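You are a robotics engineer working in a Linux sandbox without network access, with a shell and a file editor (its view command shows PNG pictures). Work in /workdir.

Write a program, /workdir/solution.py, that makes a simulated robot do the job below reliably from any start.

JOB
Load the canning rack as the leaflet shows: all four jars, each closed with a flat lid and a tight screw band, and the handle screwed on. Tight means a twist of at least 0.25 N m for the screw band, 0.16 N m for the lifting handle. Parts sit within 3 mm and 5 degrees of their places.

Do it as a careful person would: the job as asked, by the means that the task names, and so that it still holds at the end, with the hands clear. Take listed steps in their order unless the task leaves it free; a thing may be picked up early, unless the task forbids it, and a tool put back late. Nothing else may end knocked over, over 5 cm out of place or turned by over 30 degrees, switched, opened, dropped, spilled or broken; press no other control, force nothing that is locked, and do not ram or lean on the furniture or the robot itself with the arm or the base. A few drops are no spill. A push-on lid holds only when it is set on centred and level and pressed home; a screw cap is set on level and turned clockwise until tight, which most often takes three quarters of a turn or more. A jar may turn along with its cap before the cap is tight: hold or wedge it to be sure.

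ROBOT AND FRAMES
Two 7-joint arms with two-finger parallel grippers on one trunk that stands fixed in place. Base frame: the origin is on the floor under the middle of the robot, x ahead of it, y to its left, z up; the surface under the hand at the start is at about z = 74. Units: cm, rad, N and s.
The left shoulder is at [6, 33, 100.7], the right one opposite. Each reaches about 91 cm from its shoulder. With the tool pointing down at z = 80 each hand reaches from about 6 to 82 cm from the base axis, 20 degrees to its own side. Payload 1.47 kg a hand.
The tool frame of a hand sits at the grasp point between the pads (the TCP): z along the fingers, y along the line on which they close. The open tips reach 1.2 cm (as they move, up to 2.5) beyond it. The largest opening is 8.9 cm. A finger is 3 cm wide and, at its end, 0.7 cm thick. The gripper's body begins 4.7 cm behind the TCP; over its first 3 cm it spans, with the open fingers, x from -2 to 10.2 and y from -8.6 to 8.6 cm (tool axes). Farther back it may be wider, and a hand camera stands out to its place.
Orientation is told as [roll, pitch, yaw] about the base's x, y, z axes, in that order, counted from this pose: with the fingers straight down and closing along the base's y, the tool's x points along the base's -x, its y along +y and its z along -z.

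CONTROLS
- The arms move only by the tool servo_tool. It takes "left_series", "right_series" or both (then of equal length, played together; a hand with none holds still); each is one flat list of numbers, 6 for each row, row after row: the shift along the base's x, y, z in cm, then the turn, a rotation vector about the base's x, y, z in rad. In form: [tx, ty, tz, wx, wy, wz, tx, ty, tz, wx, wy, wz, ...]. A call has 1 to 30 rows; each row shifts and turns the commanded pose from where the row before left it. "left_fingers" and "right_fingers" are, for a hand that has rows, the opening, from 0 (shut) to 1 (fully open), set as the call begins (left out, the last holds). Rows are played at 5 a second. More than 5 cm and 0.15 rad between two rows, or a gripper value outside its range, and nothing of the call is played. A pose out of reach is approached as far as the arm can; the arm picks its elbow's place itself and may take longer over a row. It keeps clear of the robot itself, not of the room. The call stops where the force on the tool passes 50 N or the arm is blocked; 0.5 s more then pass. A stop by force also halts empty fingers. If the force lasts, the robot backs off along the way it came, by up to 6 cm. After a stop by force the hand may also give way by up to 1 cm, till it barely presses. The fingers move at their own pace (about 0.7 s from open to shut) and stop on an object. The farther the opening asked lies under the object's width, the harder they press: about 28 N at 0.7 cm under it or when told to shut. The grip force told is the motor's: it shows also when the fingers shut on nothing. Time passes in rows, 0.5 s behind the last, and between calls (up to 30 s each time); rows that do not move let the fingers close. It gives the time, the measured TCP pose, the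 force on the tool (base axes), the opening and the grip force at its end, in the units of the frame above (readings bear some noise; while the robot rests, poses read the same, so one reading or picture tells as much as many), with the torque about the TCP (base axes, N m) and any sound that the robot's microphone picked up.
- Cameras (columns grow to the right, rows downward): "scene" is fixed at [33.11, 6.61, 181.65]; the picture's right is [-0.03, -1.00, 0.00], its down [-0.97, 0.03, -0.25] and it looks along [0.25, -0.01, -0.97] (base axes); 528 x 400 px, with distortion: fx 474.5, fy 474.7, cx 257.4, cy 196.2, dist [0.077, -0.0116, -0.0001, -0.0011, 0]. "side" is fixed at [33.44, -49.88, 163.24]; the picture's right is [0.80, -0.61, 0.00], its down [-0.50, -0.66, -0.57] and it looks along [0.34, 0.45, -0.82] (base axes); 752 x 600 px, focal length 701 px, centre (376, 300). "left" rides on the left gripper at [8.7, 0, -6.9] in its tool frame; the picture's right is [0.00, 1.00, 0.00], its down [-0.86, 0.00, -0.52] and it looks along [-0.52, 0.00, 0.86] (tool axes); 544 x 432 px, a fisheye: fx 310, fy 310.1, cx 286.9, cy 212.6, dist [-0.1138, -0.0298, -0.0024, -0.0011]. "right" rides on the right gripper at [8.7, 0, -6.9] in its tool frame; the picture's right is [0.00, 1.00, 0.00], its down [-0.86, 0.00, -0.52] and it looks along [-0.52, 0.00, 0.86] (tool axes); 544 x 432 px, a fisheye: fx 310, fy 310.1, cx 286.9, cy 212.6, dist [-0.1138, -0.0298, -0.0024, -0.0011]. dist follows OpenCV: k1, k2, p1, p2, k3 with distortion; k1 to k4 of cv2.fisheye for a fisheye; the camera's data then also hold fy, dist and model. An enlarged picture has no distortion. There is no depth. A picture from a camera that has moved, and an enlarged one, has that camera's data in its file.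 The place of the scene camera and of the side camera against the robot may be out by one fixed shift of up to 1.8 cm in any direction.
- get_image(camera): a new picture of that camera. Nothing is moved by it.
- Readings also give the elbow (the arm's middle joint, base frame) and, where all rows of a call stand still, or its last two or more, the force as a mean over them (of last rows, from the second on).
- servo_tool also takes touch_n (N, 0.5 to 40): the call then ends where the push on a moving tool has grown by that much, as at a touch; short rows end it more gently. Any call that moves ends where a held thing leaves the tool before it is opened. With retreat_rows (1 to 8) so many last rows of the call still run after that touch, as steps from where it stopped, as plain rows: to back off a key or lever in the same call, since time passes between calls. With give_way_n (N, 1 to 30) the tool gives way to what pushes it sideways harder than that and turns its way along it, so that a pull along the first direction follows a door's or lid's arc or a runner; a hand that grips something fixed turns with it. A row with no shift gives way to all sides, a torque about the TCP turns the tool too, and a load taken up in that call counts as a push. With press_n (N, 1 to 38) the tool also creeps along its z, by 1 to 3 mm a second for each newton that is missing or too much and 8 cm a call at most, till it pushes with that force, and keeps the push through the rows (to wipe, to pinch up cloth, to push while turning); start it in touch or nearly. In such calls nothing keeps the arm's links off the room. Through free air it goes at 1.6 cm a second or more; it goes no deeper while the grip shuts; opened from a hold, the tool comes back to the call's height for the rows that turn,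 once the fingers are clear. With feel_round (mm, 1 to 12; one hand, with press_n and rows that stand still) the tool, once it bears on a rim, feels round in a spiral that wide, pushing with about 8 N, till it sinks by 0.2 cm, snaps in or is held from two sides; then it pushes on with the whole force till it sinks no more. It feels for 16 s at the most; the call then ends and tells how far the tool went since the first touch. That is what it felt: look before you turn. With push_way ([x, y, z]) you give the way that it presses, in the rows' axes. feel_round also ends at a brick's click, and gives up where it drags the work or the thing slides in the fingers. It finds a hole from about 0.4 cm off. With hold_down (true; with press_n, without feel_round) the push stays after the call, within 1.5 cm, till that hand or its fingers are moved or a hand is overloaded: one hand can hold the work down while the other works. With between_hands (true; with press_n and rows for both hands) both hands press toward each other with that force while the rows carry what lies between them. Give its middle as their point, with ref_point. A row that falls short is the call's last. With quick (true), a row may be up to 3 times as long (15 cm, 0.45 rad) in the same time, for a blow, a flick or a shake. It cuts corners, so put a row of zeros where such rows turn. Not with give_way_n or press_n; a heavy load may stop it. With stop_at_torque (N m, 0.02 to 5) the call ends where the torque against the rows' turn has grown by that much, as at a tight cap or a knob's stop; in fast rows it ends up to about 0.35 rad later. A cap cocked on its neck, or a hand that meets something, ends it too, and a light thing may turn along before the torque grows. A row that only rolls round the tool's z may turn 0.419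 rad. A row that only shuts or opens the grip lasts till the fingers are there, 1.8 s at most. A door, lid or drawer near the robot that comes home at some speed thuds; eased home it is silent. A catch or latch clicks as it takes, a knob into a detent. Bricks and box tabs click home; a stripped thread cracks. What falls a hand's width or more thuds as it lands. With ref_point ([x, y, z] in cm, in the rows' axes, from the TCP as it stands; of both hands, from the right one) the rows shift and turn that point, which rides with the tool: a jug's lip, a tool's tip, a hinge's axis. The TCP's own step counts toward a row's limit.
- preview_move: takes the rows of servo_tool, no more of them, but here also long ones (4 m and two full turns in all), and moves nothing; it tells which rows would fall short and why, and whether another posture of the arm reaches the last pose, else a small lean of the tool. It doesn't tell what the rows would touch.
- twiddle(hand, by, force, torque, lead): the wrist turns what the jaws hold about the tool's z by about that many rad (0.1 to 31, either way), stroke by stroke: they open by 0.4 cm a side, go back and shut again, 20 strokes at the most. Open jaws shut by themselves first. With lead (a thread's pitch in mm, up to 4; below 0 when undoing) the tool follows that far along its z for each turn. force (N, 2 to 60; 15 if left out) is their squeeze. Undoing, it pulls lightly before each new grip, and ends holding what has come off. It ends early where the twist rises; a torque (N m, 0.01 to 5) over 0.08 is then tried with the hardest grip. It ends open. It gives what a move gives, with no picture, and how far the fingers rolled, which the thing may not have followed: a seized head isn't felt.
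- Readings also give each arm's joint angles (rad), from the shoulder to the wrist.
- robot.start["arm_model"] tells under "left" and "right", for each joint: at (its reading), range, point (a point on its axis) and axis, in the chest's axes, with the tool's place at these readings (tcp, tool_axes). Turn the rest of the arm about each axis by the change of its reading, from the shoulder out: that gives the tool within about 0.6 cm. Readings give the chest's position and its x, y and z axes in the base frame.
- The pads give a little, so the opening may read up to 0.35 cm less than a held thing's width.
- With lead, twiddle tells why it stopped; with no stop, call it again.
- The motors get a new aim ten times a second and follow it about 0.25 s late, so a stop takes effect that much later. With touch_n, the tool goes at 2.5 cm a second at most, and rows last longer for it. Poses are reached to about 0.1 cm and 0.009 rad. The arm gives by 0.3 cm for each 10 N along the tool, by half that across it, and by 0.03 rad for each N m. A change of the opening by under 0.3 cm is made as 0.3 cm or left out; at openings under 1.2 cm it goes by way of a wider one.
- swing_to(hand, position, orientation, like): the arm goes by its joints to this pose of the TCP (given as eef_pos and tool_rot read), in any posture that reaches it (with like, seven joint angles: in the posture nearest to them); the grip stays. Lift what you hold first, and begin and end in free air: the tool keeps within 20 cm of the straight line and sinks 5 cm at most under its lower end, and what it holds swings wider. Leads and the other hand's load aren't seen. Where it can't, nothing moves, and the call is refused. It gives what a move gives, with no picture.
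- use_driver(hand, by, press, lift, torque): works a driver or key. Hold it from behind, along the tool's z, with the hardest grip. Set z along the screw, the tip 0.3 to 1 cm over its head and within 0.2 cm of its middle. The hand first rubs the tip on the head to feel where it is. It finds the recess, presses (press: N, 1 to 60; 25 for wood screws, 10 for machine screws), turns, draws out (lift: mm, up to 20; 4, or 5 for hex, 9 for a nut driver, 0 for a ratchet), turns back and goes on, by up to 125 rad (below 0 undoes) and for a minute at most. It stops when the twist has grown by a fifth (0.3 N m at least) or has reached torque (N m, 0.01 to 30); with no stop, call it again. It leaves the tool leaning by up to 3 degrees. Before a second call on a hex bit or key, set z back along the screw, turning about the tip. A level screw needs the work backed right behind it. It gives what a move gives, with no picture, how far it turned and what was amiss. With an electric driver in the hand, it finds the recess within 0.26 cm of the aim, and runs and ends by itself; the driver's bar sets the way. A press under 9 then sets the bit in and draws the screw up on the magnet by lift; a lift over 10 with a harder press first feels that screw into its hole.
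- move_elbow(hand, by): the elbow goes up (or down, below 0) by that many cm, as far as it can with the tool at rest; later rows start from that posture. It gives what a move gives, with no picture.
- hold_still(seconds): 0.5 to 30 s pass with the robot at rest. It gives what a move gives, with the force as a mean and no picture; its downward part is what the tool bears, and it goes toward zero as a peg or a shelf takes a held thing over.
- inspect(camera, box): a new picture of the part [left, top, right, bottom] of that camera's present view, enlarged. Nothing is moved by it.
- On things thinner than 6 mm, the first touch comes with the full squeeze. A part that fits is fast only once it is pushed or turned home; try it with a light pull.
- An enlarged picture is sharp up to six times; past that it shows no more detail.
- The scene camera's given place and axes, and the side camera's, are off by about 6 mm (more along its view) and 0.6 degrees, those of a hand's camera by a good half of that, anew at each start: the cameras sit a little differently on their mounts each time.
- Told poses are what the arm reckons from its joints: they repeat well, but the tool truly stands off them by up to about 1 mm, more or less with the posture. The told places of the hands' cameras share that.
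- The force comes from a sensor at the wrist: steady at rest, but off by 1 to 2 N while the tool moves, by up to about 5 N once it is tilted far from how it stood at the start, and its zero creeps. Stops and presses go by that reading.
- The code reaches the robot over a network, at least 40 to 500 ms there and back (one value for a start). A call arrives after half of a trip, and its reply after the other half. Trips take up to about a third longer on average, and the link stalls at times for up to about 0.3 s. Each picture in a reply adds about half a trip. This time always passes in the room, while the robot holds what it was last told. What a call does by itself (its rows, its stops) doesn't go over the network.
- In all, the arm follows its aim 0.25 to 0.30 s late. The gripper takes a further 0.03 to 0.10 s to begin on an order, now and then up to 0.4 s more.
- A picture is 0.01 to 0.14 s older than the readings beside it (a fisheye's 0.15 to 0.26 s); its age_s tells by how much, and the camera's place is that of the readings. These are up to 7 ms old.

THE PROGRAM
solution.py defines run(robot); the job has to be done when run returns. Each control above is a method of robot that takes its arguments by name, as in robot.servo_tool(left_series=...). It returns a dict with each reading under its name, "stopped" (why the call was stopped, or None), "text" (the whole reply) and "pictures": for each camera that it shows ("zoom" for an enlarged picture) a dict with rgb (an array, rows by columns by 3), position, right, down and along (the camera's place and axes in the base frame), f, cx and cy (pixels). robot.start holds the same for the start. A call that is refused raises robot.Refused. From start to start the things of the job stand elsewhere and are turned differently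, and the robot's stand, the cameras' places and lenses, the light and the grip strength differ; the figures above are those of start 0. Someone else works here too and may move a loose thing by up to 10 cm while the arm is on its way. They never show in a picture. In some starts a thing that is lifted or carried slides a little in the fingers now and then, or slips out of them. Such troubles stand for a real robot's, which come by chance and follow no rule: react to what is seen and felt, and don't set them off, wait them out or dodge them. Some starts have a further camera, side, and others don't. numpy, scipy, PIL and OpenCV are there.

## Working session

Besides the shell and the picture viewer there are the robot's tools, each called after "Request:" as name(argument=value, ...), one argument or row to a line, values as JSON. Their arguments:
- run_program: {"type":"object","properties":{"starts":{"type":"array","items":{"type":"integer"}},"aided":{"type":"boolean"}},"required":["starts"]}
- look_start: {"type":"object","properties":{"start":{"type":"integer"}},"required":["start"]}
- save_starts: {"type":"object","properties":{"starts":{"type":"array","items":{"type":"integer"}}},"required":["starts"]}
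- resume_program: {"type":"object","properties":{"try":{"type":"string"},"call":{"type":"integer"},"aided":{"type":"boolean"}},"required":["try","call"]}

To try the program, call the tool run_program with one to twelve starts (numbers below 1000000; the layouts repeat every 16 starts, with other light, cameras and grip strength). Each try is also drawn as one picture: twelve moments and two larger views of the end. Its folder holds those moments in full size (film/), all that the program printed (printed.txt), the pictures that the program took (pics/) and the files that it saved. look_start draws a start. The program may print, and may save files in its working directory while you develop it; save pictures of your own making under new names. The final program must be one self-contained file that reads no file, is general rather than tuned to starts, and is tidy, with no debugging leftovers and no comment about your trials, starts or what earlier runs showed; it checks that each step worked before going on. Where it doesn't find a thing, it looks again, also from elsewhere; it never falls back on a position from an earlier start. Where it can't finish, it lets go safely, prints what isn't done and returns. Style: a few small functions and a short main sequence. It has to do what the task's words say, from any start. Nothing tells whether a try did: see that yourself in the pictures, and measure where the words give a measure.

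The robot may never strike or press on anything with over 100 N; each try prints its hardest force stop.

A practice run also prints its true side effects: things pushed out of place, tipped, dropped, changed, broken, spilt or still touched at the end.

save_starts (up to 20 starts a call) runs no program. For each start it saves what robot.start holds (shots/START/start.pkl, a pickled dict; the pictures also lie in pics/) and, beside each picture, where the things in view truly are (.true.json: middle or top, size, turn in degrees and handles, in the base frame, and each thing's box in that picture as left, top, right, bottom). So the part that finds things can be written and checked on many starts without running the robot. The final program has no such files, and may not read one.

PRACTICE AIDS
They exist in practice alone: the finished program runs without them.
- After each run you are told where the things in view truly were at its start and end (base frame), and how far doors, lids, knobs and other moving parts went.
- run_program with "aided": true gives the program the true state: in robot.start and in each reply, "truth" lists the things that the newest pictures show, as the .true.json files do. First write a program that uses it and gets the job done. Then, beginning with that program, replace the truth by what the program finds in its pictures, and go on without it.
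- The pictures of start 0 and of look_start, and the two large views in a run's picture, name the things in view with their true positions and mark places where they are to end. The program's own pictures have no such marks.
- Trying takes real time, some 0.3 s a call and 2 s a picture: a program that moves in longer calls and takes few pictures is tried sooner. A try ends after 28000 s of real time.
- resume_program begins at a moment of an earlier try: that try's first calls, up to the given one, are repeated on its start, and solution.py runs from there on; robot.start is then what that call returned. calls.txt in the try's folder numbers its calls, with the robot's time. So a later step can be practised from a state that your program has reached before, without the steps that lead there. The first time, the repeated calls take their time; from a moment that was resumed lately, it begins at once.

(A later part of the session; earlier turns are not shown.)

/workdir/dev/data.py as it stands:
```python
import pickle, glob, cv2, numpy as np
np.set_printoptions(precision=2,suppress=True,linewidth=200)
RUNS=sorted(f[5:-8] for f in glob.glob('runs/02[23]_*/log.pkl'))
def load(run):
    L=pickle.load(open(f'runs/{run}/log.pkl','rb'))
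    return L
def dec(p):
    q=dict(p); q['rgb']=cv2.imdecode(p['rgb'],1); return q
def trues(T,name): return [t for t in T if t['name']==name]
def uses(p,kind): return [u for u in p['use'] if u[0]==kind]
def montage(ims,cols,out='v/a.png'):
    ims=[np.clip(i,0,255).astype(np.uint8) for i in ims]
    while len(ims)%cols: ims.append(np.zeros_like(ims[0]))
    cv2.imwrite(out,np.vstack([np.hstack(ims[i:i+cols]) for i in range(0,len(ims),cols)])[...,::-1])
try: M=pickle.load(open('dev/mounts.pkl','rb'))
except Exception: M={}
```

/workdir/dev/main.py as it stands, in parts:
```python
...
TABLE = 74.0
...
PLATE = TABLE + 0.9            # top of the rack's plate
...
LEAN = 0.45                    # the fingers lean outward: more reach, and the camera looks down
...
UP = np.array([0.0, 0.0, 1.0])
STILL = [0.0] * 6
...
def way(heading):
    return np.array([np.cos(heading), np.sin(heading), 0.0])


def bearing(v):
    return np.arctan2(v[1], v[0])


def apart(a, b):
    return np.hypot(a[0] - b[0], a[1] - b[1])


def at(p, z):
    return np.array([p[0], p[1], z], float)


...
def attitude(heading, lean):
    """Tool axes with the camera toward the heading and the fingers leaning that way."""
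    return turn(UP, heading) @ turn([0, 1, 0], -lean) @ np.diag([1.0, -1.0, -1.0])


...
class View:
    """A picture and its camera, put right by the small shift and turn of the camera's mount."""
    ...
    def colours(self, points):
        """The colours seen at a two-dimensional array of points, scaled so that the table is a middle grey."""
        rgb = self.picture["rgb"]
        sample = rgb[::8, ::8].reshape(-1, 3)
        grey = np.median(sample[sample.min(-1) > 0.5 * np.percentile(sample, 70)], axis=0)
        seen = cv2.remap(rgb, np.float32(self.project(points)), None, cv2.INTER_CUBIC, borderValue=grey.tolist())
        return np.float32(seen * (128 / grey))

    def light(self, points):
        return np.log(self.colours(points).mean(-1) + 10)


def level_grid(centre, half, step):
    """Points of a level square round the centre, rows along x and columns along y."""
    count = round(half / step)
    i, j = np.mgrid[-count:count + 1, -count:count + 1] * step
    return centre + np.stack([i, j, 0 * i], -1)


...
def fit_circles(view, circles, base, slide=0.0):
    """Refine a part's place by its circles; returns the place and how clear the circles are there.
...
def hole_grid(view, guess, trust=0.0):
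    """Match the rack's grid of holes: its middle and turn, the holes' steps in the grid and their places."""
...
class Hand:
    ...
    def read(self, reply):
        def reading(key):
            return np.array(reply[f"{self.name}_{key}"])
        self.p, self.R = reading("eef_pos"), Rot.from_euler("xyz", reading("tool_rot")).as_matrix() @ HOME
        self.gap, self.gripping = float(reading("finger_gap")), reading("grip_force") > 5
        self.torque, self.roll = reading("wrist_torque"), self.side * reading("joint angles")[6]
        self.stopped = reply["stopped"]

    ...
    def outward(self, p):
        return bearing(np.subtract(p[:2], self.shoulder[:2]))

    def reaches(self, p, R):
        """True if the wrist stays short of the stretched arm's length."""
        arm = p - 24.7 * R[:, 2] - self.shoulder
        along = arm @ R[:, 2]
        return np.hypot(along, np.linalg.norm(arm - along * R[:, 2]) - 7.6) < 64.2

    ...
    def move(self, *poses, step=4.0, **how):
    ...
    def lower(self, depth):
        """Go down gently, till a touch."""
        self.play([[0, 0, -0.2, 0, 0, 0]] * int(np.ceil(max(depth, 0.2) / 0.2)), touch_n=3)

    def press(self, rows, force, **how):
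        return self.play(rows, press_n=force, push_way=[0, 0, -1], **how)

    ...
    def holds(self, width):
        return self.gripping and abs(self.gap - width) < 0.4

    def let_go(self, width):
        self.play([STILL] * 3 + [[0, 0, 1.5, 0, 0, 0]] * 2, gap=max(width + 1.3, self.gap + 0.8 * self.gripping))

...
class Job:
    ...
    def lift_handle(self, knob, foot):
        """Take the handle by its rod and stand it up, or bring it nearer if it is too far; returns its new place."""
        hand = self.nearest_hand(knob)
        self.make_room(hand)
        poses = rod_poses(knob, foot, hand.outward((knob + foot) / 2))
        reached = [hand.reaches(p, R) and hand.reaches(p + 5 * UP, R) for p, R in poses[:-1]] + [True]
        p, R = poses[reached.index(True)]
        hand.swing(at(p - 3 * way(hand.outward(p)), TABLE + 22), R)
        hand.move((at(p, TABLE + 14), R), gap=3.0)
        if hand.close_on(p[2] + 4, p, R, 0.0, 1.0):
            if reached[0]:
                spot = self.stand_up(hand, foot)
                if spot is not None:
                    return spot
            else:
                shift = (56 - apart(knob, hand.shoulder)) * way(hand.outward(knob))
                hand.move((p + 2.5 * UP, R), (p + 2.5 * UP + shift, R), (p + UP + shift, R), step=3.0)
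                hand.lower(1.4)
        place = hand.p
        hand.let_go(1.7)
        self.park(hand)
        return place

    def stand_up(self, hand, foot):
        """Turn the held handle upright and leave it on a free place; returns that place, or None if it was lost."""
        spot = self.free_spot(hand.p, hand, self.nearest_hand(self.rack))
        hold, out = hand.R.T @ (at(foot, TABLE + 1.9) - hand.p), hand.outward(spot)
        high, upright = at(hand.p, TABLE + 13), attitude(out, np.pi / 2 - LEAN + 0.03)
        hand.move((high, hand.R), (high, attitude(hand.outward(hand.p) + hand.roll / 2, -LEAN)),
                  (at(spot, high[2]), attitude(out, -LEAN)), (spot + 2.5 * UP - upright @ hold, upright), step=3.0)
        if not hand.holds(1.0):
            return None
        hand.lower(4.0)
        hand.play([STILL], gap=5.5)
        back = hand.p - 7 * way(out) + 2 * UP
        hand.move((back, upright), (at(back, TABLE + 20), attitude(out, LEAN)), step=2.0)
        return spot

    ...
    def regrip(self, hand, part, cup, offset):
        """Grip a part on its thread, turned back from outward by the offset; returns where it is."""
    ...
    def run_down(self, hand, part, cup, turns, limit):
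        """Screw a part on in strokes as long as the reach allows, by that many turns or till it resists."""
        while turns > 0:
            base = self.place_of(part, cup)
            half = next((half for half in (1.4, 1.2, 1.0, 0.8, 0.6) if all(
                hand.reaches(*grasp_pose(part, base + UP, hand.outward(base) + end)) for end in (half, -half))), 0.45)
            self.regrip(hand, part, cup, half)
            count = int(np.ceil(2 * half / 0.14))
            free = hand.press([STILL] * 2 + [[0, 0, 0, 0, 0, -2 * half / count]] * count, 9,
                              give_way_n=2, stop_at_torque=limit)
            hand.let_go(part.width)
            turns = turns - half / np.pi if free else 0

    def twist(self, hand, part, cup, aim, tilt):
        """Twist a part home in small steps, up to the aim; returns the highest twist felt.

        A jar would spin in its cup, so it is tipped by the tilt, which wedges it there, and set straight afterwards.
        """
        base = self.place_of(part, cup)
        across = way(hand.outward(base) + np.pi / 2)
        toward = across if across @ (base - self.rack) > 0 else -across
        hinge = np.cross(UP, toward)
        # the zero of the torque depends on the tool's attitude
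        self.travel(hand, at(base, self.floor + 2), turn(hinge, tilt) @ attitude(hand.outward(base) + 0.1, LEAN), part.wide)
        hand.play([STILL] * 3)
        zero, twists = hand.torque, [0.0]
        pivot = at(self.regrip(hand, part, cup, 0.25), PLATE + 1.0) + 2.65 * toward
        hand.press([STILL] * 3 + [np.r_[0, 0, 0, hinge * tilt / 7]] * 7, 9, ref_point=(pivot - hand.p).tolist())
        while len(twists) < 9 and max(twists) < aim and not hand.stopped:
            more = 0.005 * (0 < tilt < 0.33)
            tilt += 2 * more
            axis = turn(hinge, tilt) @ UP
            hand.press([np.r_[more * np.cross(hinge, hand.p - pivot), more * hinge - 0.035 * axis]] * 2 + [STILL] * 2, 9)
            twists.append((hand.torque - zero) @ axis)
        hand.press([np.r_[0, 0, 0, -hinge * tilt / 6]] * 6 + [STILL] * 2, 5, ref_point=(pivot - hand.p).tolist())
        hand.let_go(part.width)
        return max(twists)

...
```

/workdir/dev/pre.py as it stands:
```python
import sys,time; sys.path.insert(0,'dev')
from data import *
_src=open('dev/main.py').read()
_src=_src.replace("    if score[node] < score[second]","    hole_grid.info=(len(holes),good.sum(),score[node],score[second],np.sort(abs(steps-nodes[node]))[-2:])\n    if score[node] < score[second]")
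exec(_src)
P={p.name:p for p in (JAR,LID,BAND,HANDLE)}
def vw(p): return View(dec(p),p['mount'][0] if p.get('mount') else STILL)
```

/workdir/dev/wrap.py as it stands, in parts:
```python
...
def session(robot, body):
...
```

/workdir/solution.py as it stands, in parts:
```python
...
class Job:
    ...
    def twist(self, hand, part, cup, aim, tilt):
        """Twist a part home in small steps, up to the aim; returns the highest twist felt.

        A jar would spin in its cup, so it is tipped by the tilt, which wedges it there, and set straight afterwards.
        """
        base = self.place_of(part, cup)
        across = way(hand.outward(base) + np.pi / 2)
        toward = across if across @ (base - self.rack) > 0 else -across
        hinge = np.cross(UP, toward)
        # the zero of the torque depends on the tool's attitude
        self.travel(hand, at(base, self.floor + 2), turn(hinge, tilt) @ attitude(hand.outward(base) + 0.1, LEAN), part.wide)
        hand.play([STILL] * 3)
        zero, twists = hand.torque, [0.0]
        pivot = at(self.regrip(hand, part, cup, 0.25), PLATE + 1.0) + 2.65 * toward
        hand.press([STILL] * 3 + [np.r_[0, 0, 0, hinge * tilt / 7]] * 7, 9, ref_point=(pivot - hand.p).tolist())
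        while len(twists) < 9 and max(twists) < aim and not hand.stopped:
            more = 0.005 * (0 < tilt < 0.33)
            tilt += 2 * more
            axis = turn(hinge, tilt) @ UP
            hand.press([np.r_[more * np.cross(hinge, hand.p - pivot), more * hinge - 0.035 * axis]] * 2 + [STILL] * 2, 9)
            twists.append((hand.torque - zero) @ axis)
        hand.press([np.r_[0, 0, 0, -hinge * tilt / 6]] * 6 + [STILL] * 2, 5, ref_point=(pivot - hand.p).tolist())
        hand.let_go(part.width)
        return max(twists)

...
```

```bash
cd /workdir && python3 dev/summ.py 028 | cut -c1-420; sed -n '/  = 10[0-9] /,/  = 14[0-9] /p' runs/028_start12/trace.txt | cut -c1-190 | head -64
```

```text
028_start2 DONE  4:0.13 4:0.17 4:0.13 1:0.00 | .35 .38 .37 .32 .28 | feel:J2 nofind@388:H0 lift:H0
028_start3 FAILED  4:0.19 4:0.19 4:0.19 1:0.00 dz0.1 | .32 .36 .41 .42 .11 .08 .09 .09 .07 .07 | feel:J1 nofind@373:H0 lift:H0
028_start7 DONE  4:0.22 4:0.25 4:0.22 1:0.00 | .42 .40 .33 .35 .28 | nofind@380:H0 lift:H0
028_start8 DONE  4:0.18 4:0.23 4:0.18 1:0.00 | .38 .29 .32 .31 .35 .37 .29 | feel:J1 nofind@461:H0 lift:H0 REACH@467:H0 nofind@472:H0 lift:H0 REACH@478:H0 nofind@483:H0 lift:H0 REACH@489:H0 nofind@494:H0 nofind@498:H0 lift:H0 REACH@504:H0 nofind@509:H0 nofind@513:H0 lift:H0 REACH@519:H0 nofind@524:H0 lift:H0
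028_start9 DONE  4:0.15 4:0.19 4:0.15 1:0.00 | .48 .42 .36 .37 .30 | feel:J1 nofind@371:H0 lift:H0 nofind@383:H0 lift:H0
028_start11 DONE  4:0.15 4:0.15 4:0.15 1:0.00 | .40 .39 .40 .34 .27 | feel:J1 nofind@373:H0 lift:H0
028_start12 FAILED  4:0.19 4:0.28 4:0.19 1:39.01 dz5.9 t92 | .30 .32 .29 .40 .24 .27 .30 .29 .32 | feel:J2 feel:J3 LEFT@56:J1 nofind@59:J1 nofind@61:J1 noplace@61:J1 feel:J1 nogrip@109:L3 nogrip@115:L3 nogrip@133:L1 nofind@667:H0 lift:H0 REACH@673:H0 nofind@679:H0 lift:H0 REACH@685:H0 nofind@690:H0 lift:H0 REACH@696:H0 nofind@701:H0 lift:H0 REACH@707:H0 nofind@712:H0 lift:H0 REACH@718:H0 nofind@723:H0 lift:H0 REACH@7
028_start13 DONE  4:0.12 4:0.18 4:0.12 1:0.00 | .36 .43 .35 .33 .28 | feel:J0 nofind@375:H0 lift:H0
028_start14 FAILED  4:0.16 4:0.21 4:0.16 1:8.01 dz5.5 t87 | .43 .32 .35 .32 | feel:J1 nofind@369:H0 lift:H0 REACH@375:H0 REACH@376:H0 nofind@383:H0 nofind@398:H0 nofind@405:H0 nofind@411:H0 nofind@416:H0
028_start15 DONE  4:0.18 4:0.27 4:0.18 1:0.00 | .34 .37 .33 .32 .34 .31 | feel:J1 nofind@428:H0 lift:H0
028_start19 DONE  4:0.21 4:0.21 4:0.21 1:0.00 | .37 .31 .43 .39 .37 .29 | feel:J2 feel:J1 nogrip@187:B2 nofind@423:H0 lift:H0
028_start23 DONE  4:0.16 4:0.25 4:0.16 1:0.00 | .31 .43 .37 .37 .34 .29 | LEFT@28:J3 nofind@31:J3 nofind@33:J3 noplace@33:J3 feel:J2 feel:J1 feel:B1 nofind@456:H0 lift:H0
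  = 100 seat  right LID 2 [-0.92  0.11  2.01] 0.450 -> True 
      . 101 servo r ['right_fingers'] [ 68.06 -10.09  86.95] [ 0.01  0.45 -2.79] F [ 0.1 -0.1 -0.6] T [ 0.02 -0.01  0.02] 5.8 0.1 
      . 102 servo r ['right_fingers'] [ 63.87 -11.7   87.52] [-0.    0.45 -2.79] F [ 0.  -0.1 -0.3] T [0.   0.   0.02] 6.08 0.1 
      pic 28 103 right
  = 103 find_rack   -> True err [ 0.1  -0.09] -0.5
  = 103 find   LID [ 68.28 -10.1   81.3 ] -> [ 68.12 -10.16  81.3 ] err [-0.08 -0.16 -0.  ]
  = 103 place  right LID 2 [-0.92  0.11  2.01] 0.450 -> True 
  = 103 install  LID 2 -> None 
>> 103 install  LID 3
      . 104 servo r ['right_fingers'] [47.35 -6.61 87.56] [-0.    0.45 -2.57] F [ 0.   0.3 -0.2] T [-0.04 -0.03  0.  ] 6.08 0.2 
      pic 29 105 right
  = 105 find   LID [51.42 -4.03 76.  ] -> [51.99 -4.08 76.  ] err [-0.01 -0.08 -0.  ]
      . 106 servo r [] [51.95 -4.15 79.96] [ 0.    0.45 -2.57] F [ 0.   0.  -0.1] T [ 0.   -0.02  0.01] 6.08 0.2 
      . 107 servo r ['touch_n'] [51.93 -4.15 78.15] [-0.    0.45 -2.58] F [ 0.   0.1 -0.5] T [ 0.01 -0.01  0.01] 6.08 0.2 
      . 108 servo r ['right_fingers'] [51.94 -4.15 78.16] [-0.    0.45 -2.58] F [ 0.  -0.1 -0.2] T [ 0.03 -0.02  0.02] 4.45 4.2 
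      . 109 servo r ['right_fingers'] [51.89 -4.12 81.12] [-0.    0.45 -2.58] F [ 0.3 -0.1 -0.5] T [0.01 0.02 0.03] 5.8 0.3 
  = 109 grip  right LID [51.99 -4.08 76.  ] 0.567 0.450 -> False 
  = 109 pick  right LID [51.42 -4.03 76.  ] 0.450 -> None 
      . 110 servo r ['right_fingers'] [47.96 -6.67 87.58] [ 0.    0.45 -2.58] F [-0.1  0.1 -0.2] T [-0.01 -0.01  0.  ] 6.08 0.1 
      pic 30 111 right
  = 111 find   LID [51.99 -4.08 76.  ] -> [52.05 -4.15 76.  ] err [ 0.05 -0.15 -0.  ]
      . 112 servo r [] [51.99 -4.16 79.93] [ 0.    0.45 -2.58] F [-0.3 -0.1 -0.3] T [ 0.02 -0.05  0.  ] 6.08 0.1 
      . 113 servo r ['touch_n'] [52.02 -4.18 78.3 ] [ 0.    0.46 -2.58] F [ 0.2  0.  -0.1] T [-0.01  0.03  0.02] 6.08 0.1 
      . 114 servo r ['right_fingers'] [52.02 -4.19 78.3 ] [ 0.    0.46 -2.58] F [ 0.   0.2 -0.2] T [-0.04  0.01  0.  ] 4.45 4.4 
      . 115 servo r ['right_fingers'] [51.98 -4.23 81.22] [-0.    0.46 -2.58] F [ 0.  -0.2 -0.2] T [0.03 0.01 0.01] 5.69 0.1 
  = 115 grip  right LID [52.05 -4.15 76.  ] 0.561 0.450 -> False 
  = 115 pick  right LID [51.99 -4.08 76.  ] 0.450 -> None 
      . 116 servo r ['right_fingers'] [47.94 -6.68 87.58] [ 0.    0.45 -2.58] F [ 0.   0.3 -0.2] T [-0.04  0.    0.  ] 5.99 0.0 
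      pic 31 117 right
  = 117 find   LID [52.05 -4.15 76.  ] -> [52.01 -4.2  76.  ] err [ 0.01 -0.1  -0.  ]
      . 118 servo r [] [52.01 -4.23 79.94] [ 0.    0.45 -2.58] F [-0.2 -0.1 -0.1] T [ 0.01 -0.03  0.  ] 5.99 0.1 
      . 119 servo r ['touch_n'] [52.01 -4.25 78.23] [ 0.    0.45 -2.58] F [-0.1 -0.1 -0.1] T [ 0.   -0.01  0.02] 5.99 0.0 
      . 120 servo r ['right_fingers'] [52.02 -4.25 78.24] [ 0.    0.45 -2.58] F [-0.1 -0.1  0. ] T [ 0.   -0.01  0.02] 4.45 5.8 
  = 120 grip  right LID [52.01 -4.2  76.  ] 0.559 0.450 -> True 
  = 120 pick  right LID [52.05 -4.15 76.  ] 0.450 -> [-0.95 -0.    2.03] 
      . 121 servo r [] [71.34 -8.77 85.16] [-0.    0.45 -2.79] F [ 0.1 -0.1 -0.1] T [0.01 0.02 0.03] 4.45 6.5 
      pic 32 122 right
  = 122 find_rack   0.200 -> True err [ 0.03 -0.08] -0.5
  = 122 find   JAR [76.84 -6.69 74.9 ] -> [76.77 -6.81 74.9 ] err [-0.03 -0.11 -0.  ]
  = 122 held_place  LID [71.36 -8.75 82.92] -> [71.43 -8.78 82.92] err [ 0.03 -0.18  0.02]
      . 123 servo r [] [76.68 -6.77 85.09] [-0.    0.45 -2.78] F [-0.2 -0.3 -0.4] T [ 0.03 -0.04  0.04] 4.45 5.6 
      . 124 servo r ['touch_n'] [76.73 -6.78 83.91] [-0.    0.45 -2.78] F [0.1 0.1 0.6] T [ 0.01 -0.03  0.02] 4.45 6.9 stopped in row 9 (right hand): the force on the tool changed
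  = 124 seat  right LID 3 [-0.91  0.04  2.05] 0.450 -> True 
      . 125 servo r ['right_fingers'] [76.69 -6.78 86.87] [-0.    0.45 -2.78] F [-0.1 -0.1 -0.3] T [ 0.01 -0.03  0.01] 5.8 0.0 
      . 126 servo r ['right_fingers'] [72.29 -8.3  87.53] [ 0.01  0.45 -2.79] F [ 0.1 -0.1 -0.2] T [0.02 0.01 0.03] 6.08 0.0 
      pic 33 127 right
  = 127 find_rack   -> True err [ 0.04 -0.16] -0.5
  = 127 find   LID [76.84 -6.78 81.3 ] -> [76.75 -6.85 81.3 ] err [-0.05 -0.15 -0.  ]
  = 127 place  right LID 3 [-0.91  0.04  2.05] 0.450 -> True 
  = 127 install  LID 3 -> None 
>> 127 install  LID 1
      . 128 servo r ['right_fingers'] [47.54  0.98 87.52] [ 0.    0.45 -2.46] F [-0.1  0.  -0.2] T [ 0.01 -0.01  0.01] 6.08 0.0 
      pic 34 129 right
  = 129 find   LID [51.32  4.04 76.  ] -> [52.15  3.86 76.  ] err [ 0.15 -0.14 -0.  ]
      . 130 servo r [] [52.22  3.81 79.96] [-0.    0.45 -2.46] F [ 0.  -0.2  0. ] T [0.02 0.   0.02] 6.08 0.1 
      . 131 servo r ['touch_n'] [52.02  3.77 78.28] [ 0.    0.45 -2.45] F [-0.5 -0.1 -0.2] T [ 0.02 -0.05  0.01] 6.08 0.1 
      . 132 servo r ['right_fingers'] [52.08  3.84 78.3 ] [ 0.    0.45 -2.45] F [-0.2 -0.2  0.7] T [ 0.03 -0.01  0.01] 4.48 4.8 
      . 133 servo r ['right_fingers'] [52.01  3.77 81.25] [ 0.    0.45 -2.45] F [ 0.  -0.5 -0.2] T [ 0.06 -0.01  0.02] 5.72 0.2 
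  = 133 grip  right LID [52.15  3.86 76.  ] 0.685 0.450 -> False 
  = 133 pick  right LID [51.32  4.04 76.  ] 0.450 -> None 
      . 134 servo r ['right_fingers'] [48.42  0.9  87.46] [ 0.    0.45 -2.46] F [0.  0.1 0. ] T [-0.02  0.   -0.01] 5.99 0.0 
      pic 35 135 right
  = 135 find   LID [52.15  3.86 76.  ] -> [52.08  3.8  76.  ] err [ 0.08 -0.1  -0.  ]
      . 136 servo r [] [51.98  3.76 79.98] [ 0.    0.45 -2.47] F [ 0.3  0.  -0.1] T [0.01 0.04 0.02] 5.99 0.1 
```

```bash
cd /workdir && cat > dev/offs.py <<'E'
import sys,glob,ast,numpy as np
np.set_printoptions(precision=2,suppress=True,linewidth=200)
rows=[]
for r in sys.argv[1:]:
  for d in sorted(glob.glob(f'runs/{r}_*')):
    L=open(d+'/trace.txt').read().split('\n')
    E=[ast.literal_eval(l[4:]) for l in L if l.startswith('END')]
    g=lambda n:[t for t in E if t['name']==n]
    if not E or len(g('screw band'))<4: continue
    rk=g('canning rack')[0]; c=np.array(rk['centre'][:2]); y=np.radians(rk['yaw'])
    for k in range(4):
        u=np.array([np.cos(y+np.pi/4+k*np.pi/2),np.sin(y+np.pi/4+k*np.pi/2)]); q=c+6.55*u
        sh=np.array([6,33. if q[1]>0 else -33.]); o=(q-sh)/np.linalg.norm(q-sh); a=np.array([-o[1],o[0]]); sg=1 if a@u>0 else -1; t=a*sg
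        row=[sg]
        for n in ('canning jar','flat lid'):
            e=min((np.array(x['centre'][:2])-q for x in g(n)),key=np.linalg.norm)
            row+=[e@t,e@o,e@u,np.linalg.norm(e)]
        rows.append(row)
R=np.array(rows); R=R[R[:,4]<1]
print('cols: side | jar toward,outward,radial,norm | lid same')
for sg in (1,-1):
    S=R[R[:,0]==sg]; print(len(S),S.mean(0),S.std(0),S.max(0),sep='\n')
E
python3 dev/offs.py 027 028; grep END runs/028_start12/trace.txt | cut -c1-260; grep -n "" runs/028_start12/printed.txt | head; ls runs/028_start12
```

```text
cols: side | jar toward,outward,radial,norm | lid same
30
[ 1.    0.04 -0.03  0.08  0.11  0.02 -0.04  0.07  0.13]
[0.   0.08 0.09 0.06 0.06 0.09 0.11 0.08 0.06]
[1.   0.19 0.14 0.22 0.22 0.19 0.19 0.22 0.27]
30
[-1.    0.05  0.02  0.07  0.11  0.08  0.03  0.1   0.15]
[0.   0.07 0.09 0.06 0.04 0.08 0.12 0.07 0.07]
[-1.    0.18  0.18  0.19  0.19  0.22  0.25  0.26  0.28]
END {'name': 'canning rack', 'centre': [70.6, -3.7, 75.4], 'size': [20.4, 20.4, 2.9], 'yaw': -86.0, 'tilt': 0, 'foot_top_z': [74.0, 76.9]}
END {'name': 'canning jar', 'centre': [75.7, -8.1, 78.2], 'size': [5.6, 5.6, 6.6], 'yaw': 64.0, 'tilt': 0, 'foot_top_z': [74.9, 81.5]}
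END {'name': 'flat lid', 'centre': [75.0, 1.4, 81.5], 'size': [4.5, 4.5, 0.4], 'yaw': -68.0, 'tilt': 0, 'foot_top_z': [81.3, 81.7]}
END {'name': 'canning jar', 'centre': [65.6, 0.6, 78.2], 'size': [5.6, 5.6, 6.6], 'yaw': -159.0, 'tilt': 0, 'foot_top_z': [74.9, 81.5]}
END {'name': 'flat lid', 'centre': [65.6, 0.7, 81.5], 'size': [4.5, 4.5, 0.4], 'yaw': -125.0, 'tilt': 0, 'foot_top_z': [81.3, 81.7]}
END {'name': 'canning jar', 'centre': [75.0, 1.4, 78.2], 'size': [5.6, 5.6, 6.6], 'yaw': 0.0, 'tilt': 0, 'foot_top_z': [74.9, 81.5]}
END {'name': 'flat lid', 'centre': [75.8, -8.1, 81.5], 'size': [4.5, 4.5, 0.4], 'yaw': -110.0, 'tilt': 0, 'foot_top_z': [81.3, 81.7]}
END {'name': 'canning jar', 'centre': [66.4, -8.8, 78.2], 'size': [5.6, 5.6, 6.6], 'yaw': 92.0, 'tilt': 0, 'foot_top_z': [74.9, 81.5]}
END {'name': 'flat lid', 'centre': [66.5, -8.8, 81.5], 'size': [4.5, 4.5, 0.4], 'yaw': 111.0, 'tilt': 0, 'foot_top_z': [81.3, 81.7]}
END {'name': 'screw band', 'centre': [65.6, 0.6, 81.2], 'size': [5.4, 5.4, 1.4], 'yaw': 153.0, 'tilt': 0, 'foot_top_z': [80.5, 81.9]}
END {'name': 'screw band', 'centre': [66.4, -8.8, 81.2], 'size': [5.4, 5.4, 1.4], 'yaw': 130.0, 'tilt': 0, 'foot_top_z': [80.5, 81.9]}
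END {'name': 'screw band', 'centre': [75.7, -8.1, 81.2], 'size': [5.4, 5.4, 1.4], 'yaw': -27.0, 'tilt': 0, 'foot_top_z': [80.5, 81.9]}
END {'name': 'screw band', 'centre': [75.0, 1.4, 81.2], 'size': [5.4, 5.4, 1.4], 'yaw': 147.0, 'tilt': 0, 'foot_top_z': [80.5, 81.9]}
END {'name': 'lifting handle', 'centre': [62.2, -41.8, 75.7], 'size': [3.8, 3.8, 13.3], 'yaw': 84.0, 'tilt': 92, 'foot_top_z': [72.7, 78.6]}
1:FAILED 821 Trouble('the lifting handle could not be stood up')
calls.txt
film
film.png
log.pkl
pics
printed.txt
solution.py
trace.txt
```

```bash
cd /workdir && cat > dev/cups.py <<'E'
exec(open('dev/pre.py').read())
import pickle
np.set_printoptions(precision=3,suppress=True,linewidth=200)
prof=[]; offs=[]
for s in (2,3,7,8,9,11,13,14):
    L=pickle.load(open(f'runs/028_start{s}/log.pkl','rb'))
    mounts={}
    for p in L:
        if p['cam'] in('left','right') and np.any(p['mount'][0]): mounts[p['cam']]=p['mount'][0]
    for p in L[1:7]:
        if p['cam'] not in mounts: continue
        v=View(dec(p),mounts[p['cam']]); g=hole_grid(v,p['rack'])
        if g is None: continue
        for k in range(4):
            u=way(g[1]+np.pi/4+k*np.pi/2); q=at(g[0]+6.55*u,PLATE)
            if apart(q,v.position)>7: continue
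            c,w=fit_circles(v,[(3.05,2.0,0)],q,0.0)
            offs.append([(c-q)@u,(c-q)@np.cross(UP,u),w, (way(bearing(v.position-q))@u)*apart(q,v.position)])
            rs=np.arange(2.4,3.7,0.05)
            prof.append([v.light(np.array([[c+2.0*UP+r*way(a) for a in np.arange(0,6.28,0.1)]])).mean() for r in rs])
    if s==2:
        p=L[2]; v=View(dec(p),mounts[p['cam']]); g=hole_grid(v,p['rack'])
        im=v.colours(level_grid(at(g[0],PLATE+2),12,0.03)); cv2.imwrite('v/a.png',np.clip(im,0,255).astype(np.uint8)[...,::-1])
O=np.array(offs); print(len(O),O.mean(0),O.std(0)); print(np.polyfit(O[:,3],O[:,0],1))
print(np.c_[rs,np.mean(prof,0)].T)
E
python3 dev/cups.py; python3 -c "
import json;print(json.load(open('shots/0/pics/000_scene.true.json')))" 2>/dev/null | cut -c1-900 || ls shots/0 shots/0/pics
```

```text
74 [-0.032  0.003  0.972 -2.808] [0.043 0.068 0.012 2.142]
[0.016 0.012]
[[2.4   2.45  2.5   2.55  2.6   2.65  2.7   2.75  2.8   2.85  2.9   2.95  3.    3.05  3.1   3.15  3.2   3.25  3.3   3.35  3.4   3.45  3.5   3.55  3.6   3.65  3.7  ]
 [4.076 4.058 4.042 4.026 4.009 3.999 4.007 4.029 4.058 4.101 4.166 4.253 4.341 4.392 4.401 4.393 4.388 4.391 4.4   4.411 4.427 4.446 4.465 4.483 4.499 4.514 4.527]]
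{'time_s': 0.0, 'things': [{'name': 'canning rack', 'centre': [69.5, 8.1, 75.4], 'size': [20.4, 20.4, 2.9], 'yaw': 105.0, 'tilt': 0, 'foot_top_z': [74.0, 76.9], 'box': [205, 120, 292, 203]}, {'name': 'canning jar', 'centre': [70.3, 33.3, 77.3], 'size': [5.6, 5.6, 6.6], 'yaw': -16.0, 'tilt': 0, 'foot_top_z': [74.0, 80.6], 'box': [124, 142, 154, 172]}, {'name': 'flat lid', 'centre': [52.0, 17.0, 76.2], 'size': [4.5, 4.5, 0.4], 'yaw': -90.0, 'tilt': 0, 'foot_top_z': [76.0, 76.4], 'box': [203, 223, 220, 238]}, {'name': 'canning jar', 'centre': [66.4, 25.3, 77.3], 'size': [5.6, 5.6, 6.6], 'yaw': -177.0, 'tilt': 0, 'foot_top_z': [74.0, 80.6], 'box': [159, 157, 187, 186]}, {'name': 'flat lid', 'centre': [52.0, 9.0, 76.2], 'size': [4.5, 4.5, 0.4], 'yaw': -90.0, 'tilt': 0, 'foot_top_z': [76.0, 76.4], 'box': [235, 222, 256, 243]}, {'name': 'canning jar', 'centre': [79.8, 46.5, 77.3], 'size': [5.6,
```

View /workdir/v/a.png

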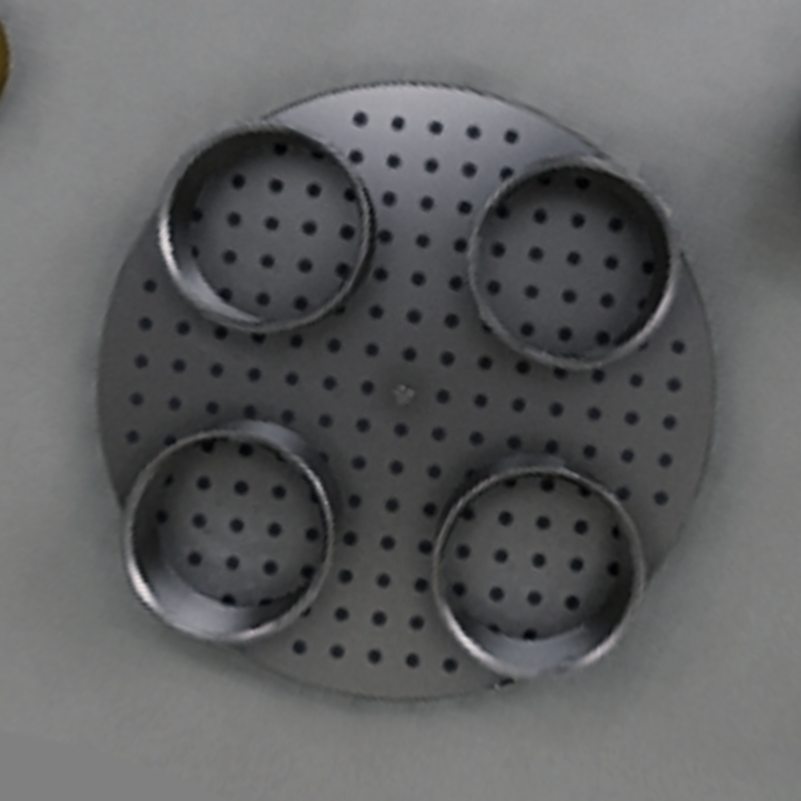

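```bash
cd /workdir && for d in runs/027_* runs/028_*; do echo -n "$d "; grep -E "^      \. .*press_n" $d/trace.txt | sed -E 's/.*\] ([0-9.]+) ([0-9.]+) .*/\2/' | sort -n | awk '{a[NR]=$1} END{print a[int(NR/2)]}'; done | tr '\n' ';'; echo; awk '/^>> .* tighten  BAND 1/{f=1} /^>> .* install  BAND 0/{f=0} f' runs/028_start12/trace.txt | grep -E 'press_n|twist|>>' | sed -E "s/\['press_n'[^]]*\]//; s/^ +//" | cut -c1-130 | head -60
```

```text
runs/027_start0 27.4;runs/027_start2 ;runs/027_start3 27.6;runs/027_start5 27.6;runs/028_start11 27.6;runs/028_start12 21.6;runs/028_start13 27.5;runs/028_start14 27.6;runs/028_start15 27.6;runs/028_start19 27.6;runs/028_start2 22.8;runs/028_start23 26.5;runs/028_start3 27.8;runs/028_start7 27.5;runs/028_start8 27.5;runs/028_start9 27.6;
>> 400 tighten  BAND 1
. 406 servo r  [65.91 -0.59 83.11] [-0.01  0.45  2.23] F [-1.4 -1.6  9.3] T [-0.14 -0.11  0.06] 5.36 22.2 
. 413 servo r  [65.91 -0.58 83.03] [-0.01  0.45  2.24] F [-0.6 -0.6  9.1] T [-0.1 -0.1  0.1] 5.36 21.6 
. 420 servo r  [65.96 -0.62 82.97] [-0.01  0.45  2.24] F [-1.6 -1.3  8.3] T [-0.09 -0.07  0.06] 5.36 21.6 
. 427 servo r  [65.95 -0.58 82.88] [-0.01  0.46  2.24] F [-1.1 -0.1  8.7] T [-0.15 -0.11  0.07] 5.36 21.8 
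. 436 servo r  [65.22  1.02 83.5 ] [ 0.29  0.37 -2.29] F [-1.7 -3.6  9.5] T [-0.05 -0.05  0.02] 5.33 21.3 
. 437 servo r  [65.12  1.12 83.47] [ 0.31  0.39 -2.34] F [-0.1 -3.2  9. ] T [-0.05 -0.03  0.13] 5.33 21.0 
. 438 servo r  [65.1   1.17 83.42] [ 0.33  0.41 -2.4 ] F [ 0.6 -2.5  7.7] T [-0.14 -0.09  0.18] 5.36 21.8 
. 439 servo r  [65.01  1.25 83.34] [ 0.35  0.42 -2.46] F [ 0.  -3.1  9. ] T [-0.06  0.02  0.18] 5.4 22.6 
. 440 servo r  [65.02  1.26 83.25] [ 0.36  0.44 -2.52] F [ 2.2 -2.9  7.5] T [ 0.   -0.06  0.15] 5.4 21.6 
. 441 servo r  [65.03  1.23 83.08] [ 0.37  0.46 -2.58] F [ 1.2 -4.   7.6] T [-0.07 -0.06  0.1 ] 5.4 22.4 
. 442 servo r  [65.05  1.2  82.98] [ 0.37  0.49 -2.66] F [ 0.9 -4.1  9. ] T [-0.05 -0.07  0.02] 5.36 21.2 
. 443 servo r  [65.06  1.21 82.88] [ 0.37  0.51 -2.72] F [-0.2 -3.8  9.6] T [-0.15 -0.01  0.14] 5.27 20.6 
. 444 servo r  [64.9   1.42 82.85] [ 0.36  0.53 -2.78] F [ 0.1 -2.6  8.8] T [ 0.01 -0.01  0.17] 5.33 20.9 
. 445 servo r  [65.82 -0.26 82.32] [ 0.    0.46 -2.96] F [-2.4  0.7  5. ] T [-0.11 -0.25 -0.05] 5.27 19.7 
= 446 twist  right BAND 1 0.360 0.280 -> 0.244 
. 452 servo r  [65.57 -0.2  83.05] [-0.02  0.45  2.23] F [-0.7  1.  10.4] T [-0.12 -0.07  0.07] 5.27 20.8 
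. 459 servo r  [65.64 -0.22 83.08] [-0.02  0.45  2.24] F [-0.4  1.3  8.6] T [-0.18 -0.15  0.08] 5.27 21.3 
. 466 servo r  [65.83 -0.2  83.05] [-0.01  0.45  2.24] F [-1.2  0.3  8.8] T [-0.14 -0.06  0.07] 5.27 21.2 
. 473 servo r  [65.81 -0.14 83.07] [-0.01  0.44  2.24] F [-0.9 -0.2  8.6] T [-0.12 -0.12  0.06] 5.24 21.6 
. 482 servo r  [65.13  1.64 83.43] [ 0.3   0.38 -2.28] F [-0.1 -1.6  9.3] T [-0.07 -0.11  0.  ] 5.33 21.7 
. 483 servo r  [65.13  1.66 83.43] [ 0.31  0.39 -2.33] F [-0.4 -2.   9. ] T [-0.17 -0.07  0.04] 5.33 21.3 
. 484 servo r  [65.1   1.68 83.4 ] [ 0.34  0.41 -2.39] F [ 0.9 -2.6  9.2] T [-0.16 -0.08  0.16] 5.33 21.7 
. 485 servo r  [65.05  1.65 83.38] [ 0.34  0.42 -2.45] F [ 0.2 -3.3  8.3] T [-0.12  0.03  0.23] 5.33 21.8 
. 486 servo r  [65.01  1.75 83.28] [ 0.35  0.44 -2.51] F [ 0.1 -2.8  8.1] T [-0.06  0.07  0.19] 5.36 21.8 
. 487 servo r  [65.    1.82 83.17] [ 0.37  0.46 -2.57] F [ 1.6 -2.9  7.8] T [-0.06  0.    0.19] 5.4 21.0 
. 488 servo r  [65.03  1.74 83.06] [ 0.37  0.49 -2.64] F [ 1.3 -3.   7.6] T [-0.05 -0.05  0.18] 5.4 22.0 
. 489 servo r  [65.03  1.67 82.9 ] [ 0.37  0.51 -2.71] F [ 1.5 -4.2  7.4] T [-0.02 -0.02  0.17] 5.4 21.8 
. 490 servo r  [65.01  1.74 82.86] [ 0.36  0.53 -2.78] F [ 0.7 -4.1  8.9] T [0.1  0.04 0.13] 5.33 21.3 
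. 491 servo r  [65.81  0.17 82.36] [ 0.01  0.46 -2.95] F [-1.5 -0.2  4.5] T [-0.18 -0.24 -0.05] 5.27 20.4 
= 492 twist  right BAND 1 0.360 0.280 -> 0.278 
. 498 servo r  [65.67  0.15 82.89] [-0.01  0.45  2.25] F [0.3 0.5 9.2] T [-0.14 -0.08  0.06] 5.24 19.6 
. 505 servo r  [65.69  0.13 83.05] [-0.02  0.46  2.25] F [-0.2 -0.3  9.7] T [-0.12 -0.1   0.06] 5.27 20.7 
. 512 servo r  [65.72  0.16 83.08] [-0.01  0.45  2.25] F [-2.9  0.1 10.7] T [-0.09 -0.1   0.03] 5.27 21.2 
. 519 servo r  [65.75  0.21 83.16] [-0.02  0.45  2.24] F [-0.7  0.8  9.6] T [-0.11 -0.13  0.09] 5.27 21.6 
. 528 servo r  [65.13  1.92 83.39] [ 0.29  0.37 -2.27] F [-0.9 -2.8  9.5] T [-0.1  -0.05 -0.12] 5.33 21.6 
. 529 servo r  [65.06  2.02 83.43] [ 0.31  0.39 -2.33] F [ 0.4 -2.2  9. ] T [-0.2  -0.18 -0.02] 5.33 20.9 
. 530 servo r  [65.07  2.07 83.43] [ 0.33  0.4  -2.38] F [ 0.6 -2.6  8.8] T [-0.21 -0.11  0.08] 5.33 21.3 
. 531 servo r  [65.04  2.06 83.41] [ 0.34  0.42 -2.45] F [ 1.5 -3.2  7.7] T [-0.22 -0.12  0.19] 5.33 21.6 
. 532 servo r  [64.96  2.15 83.31] [ 0.35  0.44 -2.5 ] F [ 0.7 -2.9  8. ] T [-0.09 -0.02  0.23] 5.33 21.8 
. 533 servo r  [64.89  2.23 83.22] [ 0.36  0.46 -2.56] F [ 0.6 -2.7  8.7] T [-0.06 -0.02  0.2 ] 5.36 22.1 
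. 534 servo r  [64.89  2.14 83.1 ] [ 0.36  0.48 -2.63] F [ 1.7 -2.8  7.6] T [-0.04 -0.03  0.21] 5.36 21.8 
. 535 servo r  [64.84  2.13 82.98] [ 0.36  0.52 -2.7 ] F [ 2.3 -2.4  6.9] T [-0.05 -0.07  0.13] 5.36 21.5 
. 536 servo r  [64.88  2.07 82.87] [ 0.36  0.53 -2.77] F [-0.3 -3.1  8.5] T [-0.11 -0.05  0.06] 5.36 21.7 
. 537 servo r  [65.73  0.47 82.32] [ 0.    0.46 -2.94] F [-1.2  0.5  4.6] T [-0.23 -0.23 -0.07] 5.33 20.7 
= 538 twist  right BAND 1 0.360 0.280 -> 0.307 
```

```bash
cd /workdir && python3 - <<'E'
import re
s=open('dev/main.py').read()
s=s.replace('reading("grip_force") > 5','reading("grip_force") > 1.5')
old=s[s.index('        high, upright = at(hand.p, TABLE + 13)'):s.index('        hand.lower(4.0)')]
new='''        ahead, upright = hand.outward(hand.p), attitude(out, np.pi / 2 - LEAN + 0.03)
        near = at(hand.shoulder + 50 * way(ahead), TABLE + 15)
        hand.move((hand.p + 9 * UP, hand.R), (near, hand.R), (near, attitude(ahead + hand.roll / 2, -LEAN)),
                  (near, attitude(ahead, -LEAN)), *[(spot + z * UP - upright @ hold, upright) for z in (10, 2.5)],
                  step=3.0)
        if not hand.holds(1.0):
            return None
'''
s=s.replace(old,new)
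s=s.replace("reached = [hand.reaches(p, R) and hand.reaches(p + 5 * UP, R) for p, R in poses[:-1]] + [True]","reached = [hand.reaches(p, R) and hand.reaches(p + 10 * UP, R) for p, R in poses[:-1]] + [True]")
old=s[s.index('            self.regrip(hand, part, cup, half)'):s.index('    def twist(')]
new='''            self.regrip(hand, part, cup, half)
            count, start = int(np.ceil(2 * half / 0.14)), hand.roll
            free = hand.press([STILL] * 2 + [[0, 0, 0, 0, 0, -2 * half / count]] * count, 9,
                              give_way_n=2, stop_at_torque=limit)
            # the zero of the torque wanders over a long stroke, so only an early stop counts
            turns = turns - abs(hand.roll - start) / (2 * np.pi) if free or abs(hand.roll - start) > 0.8 else 0
            hand.let_go(part.width)

'''
s=s.replace(old,new)
open('dev/main.py','w').write(s)
E
cat > dev/resume.py <<'E'
# usage: resume.py run call 'body source'  -> solution.py for resume_program
import sys,pickle,numpy as np,re
run,call,body=sys.argv[1],int(sys.argv[2]),sys.argv[3]
L=[p for p in pickle.load(open(f'runs/{run}/log.pkl','rb')) if p['n']<=call]
m={}
for p in L:
    if p['mount']: m[p['cam']]=list(map(float,p['mount'][0]))
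S=pickle.load(open('shots/0/start.pkl','rb'))
am={k:{'point':np.array(v['point']).tolist()} for k,v in S['arm_model'].items() if k in('left','right')}
exec(open('dev/pre.py').read())
yaw=None
for p in L:
    if p['mount'] and np.any(p['mount'][0]):
        g=hole_grid(vw(p),p['rack'])
        if g is not None:
            yaw=(0 if yaw is None else yaw); yaw+=(g[1]-yaw+np.pi/4)%(np.pi/2)-np.pi/4
            if p['n']>40: break
src=open('dev/main.py').read()+open('dev/wrap.py').read()+f'''
def body(job):
    for h in job.hands: h.mount=np.array({m}[h.name]); h.parked=h.p[2]>100
    job.rack=np.array({list(map(float,L[-1]['rack']))}); job.yaw={yaw}
{body}
class R2:
    def __init__(s,r):
        s.r=r; s.Refused=r.Refused; s.start=dict(r.hold_still(seconds=0.5)); s.start['arm_model']={am}; s.start['pictures']={{'scene':0}}
    def __getattr__(s,n): return getattr(s.r,n)
def run(robot): session(R2(robot),body)
'''
open('solution.py','w').write(src)
E
grep -n "joint angles" dev/main.py; grep -E '^>>' runs/028_start12/trace.txt | sed -n 9,22p
```

```text
337:        self.torque, self.roll = reading("wrist_torque"), self.side * reading("joint angles")[6]
>> 159 install  BAND 2
>> 173 tighten  BAND 2
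>> 267 install  BAND 3
>> 279 tighten  BAND 3
>> 388 install  BAND 1
>> 400 tighten  BAND 1
>> 540 install  BAND 0
>> 552 tighten  BAND 0
>> 662 install  HANDLE 0
>> 662 stand_handle  
>> 667 lift_handle  [ 61.41 -35.12  75.6 ] [ 66.33 -24.4   75.6 ]
>> 679 lift_handle  [ 68.43 -37.53  75.6 ] [ 59.12 -30.28  75.6 ]
>> 690 lift_handle  [ 68.76 -35.91  75.6 ] [ 57.65 -31.96  75.6 ]
>> 701 lift_handle  [ 68.02 -36.51  75.6 ] [ 56.22 -36.5   75.6 ]
```

```bash
cd /workdir && python3 dev/resume.py 028_start12 662 '    global PRESS
    for PRESS in 9, 6, 3.5, 6, 3.5:
        for cup in range(4):
            h = job.nearest_hand(job.place_of(BAND, cup))
            print(PRESS, cup, round(job.twist(h, BAND, cup, 0.45, 0.28), 3), job.rack, job.yaw)
    job.install(HANDLE, 0)
    job.tighten(HANDLE, 0, turns=6, tight=0.16)' && sed -i 's/\* 7, 9, ref_point/* 7, PRESS, ref_point/; s/\* 2 + \[STILL\] \* 2, 9)/* 2 + [STILL] * 2, PRESS)/; s/^STILL = .*/&\nPRESS = 9/' solution.py && sed -i 's/^    job.install(HANDLE, 0)\n//' solution.py && grep -n PRESS solution.py | cut -c1-150
```

```text
22:PRESS = 9
754:        hand.press([STILL] * 3 + [np.r_[0, 0, 0, hinge * tilt / 7]] * 7, PRESS, ref_point=(pivot - hand.p).tolist())
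759:            hand.press([np.r_[more * np.cross(hinge, hand.p - pivot), more * hinge - 0.035 * axis]] * 2 + [STILL] * 2, PRESS)
875:    global PRESS
876:    for PRESS in 9, 6, 3.5, 6, 3.5:
879:            print(PRESS, cup, round(job.twist(h, BAND, cup, 0.45, 0.28), 3), job.rack, job.yaw)
```

Request:
resume_program(
  try="028_start12",
  call=662,
  aided=true,
)

```text
start 12: the program ran to its end; ended at 2282 s after 510 calls; force stops 0; side effects: none; picture: runs/029_start12/film.png
truly, at the start (base frame, cm): canning rack middle [70.5, -3.9, 75.4], turned -66.0 degrees; canning jar middle [46.6, 21.2, 77.3], turned 105.0 degrees; flat lid middle [52.0, 12.0, 76.2], turned -90.0 degrees; canning jar middle [61.0, 38.2, 77.3], turned -53.0 degrees; flat lid middle [52.0, 4.0, 76.2], turned -90.0 degrees; canning jar middle [74.1, 41.6, 77.3], turned 11.0 degrees; flat lid middle [52.0, -4.0, 76.2], turned -90.0 degrees; canning jar middle [59.6, 17.4, 77.3], turned -103.0 degrees; flat lid middle [52.0, -12.0, 76.2], turned -90.0 degrees; screw band middle [43.8, -1.4, 74.7], turned -79.0 degrees; screw band middle [81.5, -28.9, 74.7], turned -8.0 degrees; screw band middle [81.3, -38.7, 74.7], turned 54.0 degrees; screw band middle [56.4, -44.3, 74.7], turned 167.0 degrees; lifting handle middle [63.4, -30.3, 75.7], turned -116.0 degrees; lid stand middle [52.0, 0.0, 75.0], turned -90.0 degrees
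truly, at the end (base frame, cm): canning rack middle [73.0, -3.4, 75.4], turned -110.0 degrees; canning jar middle [75.9, -9.4, 78.2], turned -5.0 degrees; flat lid middle [78.9, -0.6, 81.5], turned -154.0 degrees; canning jar middle [70.1, 2.6, 78.2], turned 105.0 degrees; flat lid middle [70.2, 2.5, 81.5], turned 139.0 degrees; canning jar middle [78.9, -0.6, 78.2], turned -86.0 degrees; flat lid middle [75.9, -9.4, 81.5], turned -179.0 degrees; canning jar middle [67.1, -6.2, 78.2], turned 2.0 degrees; flat lid middle [67.0, -6.3, 81.5], turned 21.0 degrees; screw band middle [70.1, 2.6, 81.2], turned 56.0 degrees; screw band middle [67.1, -6.2, 81.2], turned 39.0 degrees; screw band middle [75.9, -9.4, 81.2], turned -97.0 degrees; screw band middle [78.9, -0.6, 81.2], turned 60.0 degrees; lifting handle middle [73.0, -3.4, 81.6], turned -167.0 degrees
9 0 0.378 [70.65 -3.79 74.9 ] 0.06834157208924635
9 1 0.328 [70.69 -3.79 74.9 ] 0.06731509763118987
9 2 0.351 [70.47 -3.52 74.9 ] 0.009679594832469551
9 3 0.335 [70.45 -3.49 74.9 ] 0.00973366678441584
6 0 0.292 [70.94 -3.57 74.9 ] -0.044515964650063966
6 1 0.219 [71.   -3.14 74.9 ] -0.08009398295780917
6 2 0.338 [70.92 -3.23 74.9 ] -0.0925641838624412
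6 3 0.302 [71.09 -3.48 74.9 ] -0.06136766541317057
3.5 0 0.323 [71.56 -3.62 74.9 ] -0.11959956511324693
3.5 1 0.234 [71.71 -3.38 74.9 ] -0.12595932867400222
3.5 2 0.364 [71.67 -3.45 74.9 ] -0.14617054275058067
3.5 3 0.299 [71.58 -3.39 74.9 ] -0.14317259434846058
6 0 0.299 [71.79 -3.63 74.9 ] -0.2100979840999267
6 1 0.26 [71.97 -3.47 74.9 ] -0.20882588315007716
6 2 0.308 [71.85 -3.4  74.9 ] -0.2443619723123614
6 3 0.291 [71.81 -3.46 74.9 ] -0.23614974615791923
3.5 0 0.418 [72.14 -3.71 74.9 ] -0.28032288042563597
3.5 1 0.254 [72.17 -3.53 74.9 ] -0.2761500521871905
3.5 2 0.357 [72.1  -3.51 74.9 ] -0.3038854067363555
3.5 3 0.367 [72.01 -3.6  74.9 ] -0.2963207367567318
DONE 506
```

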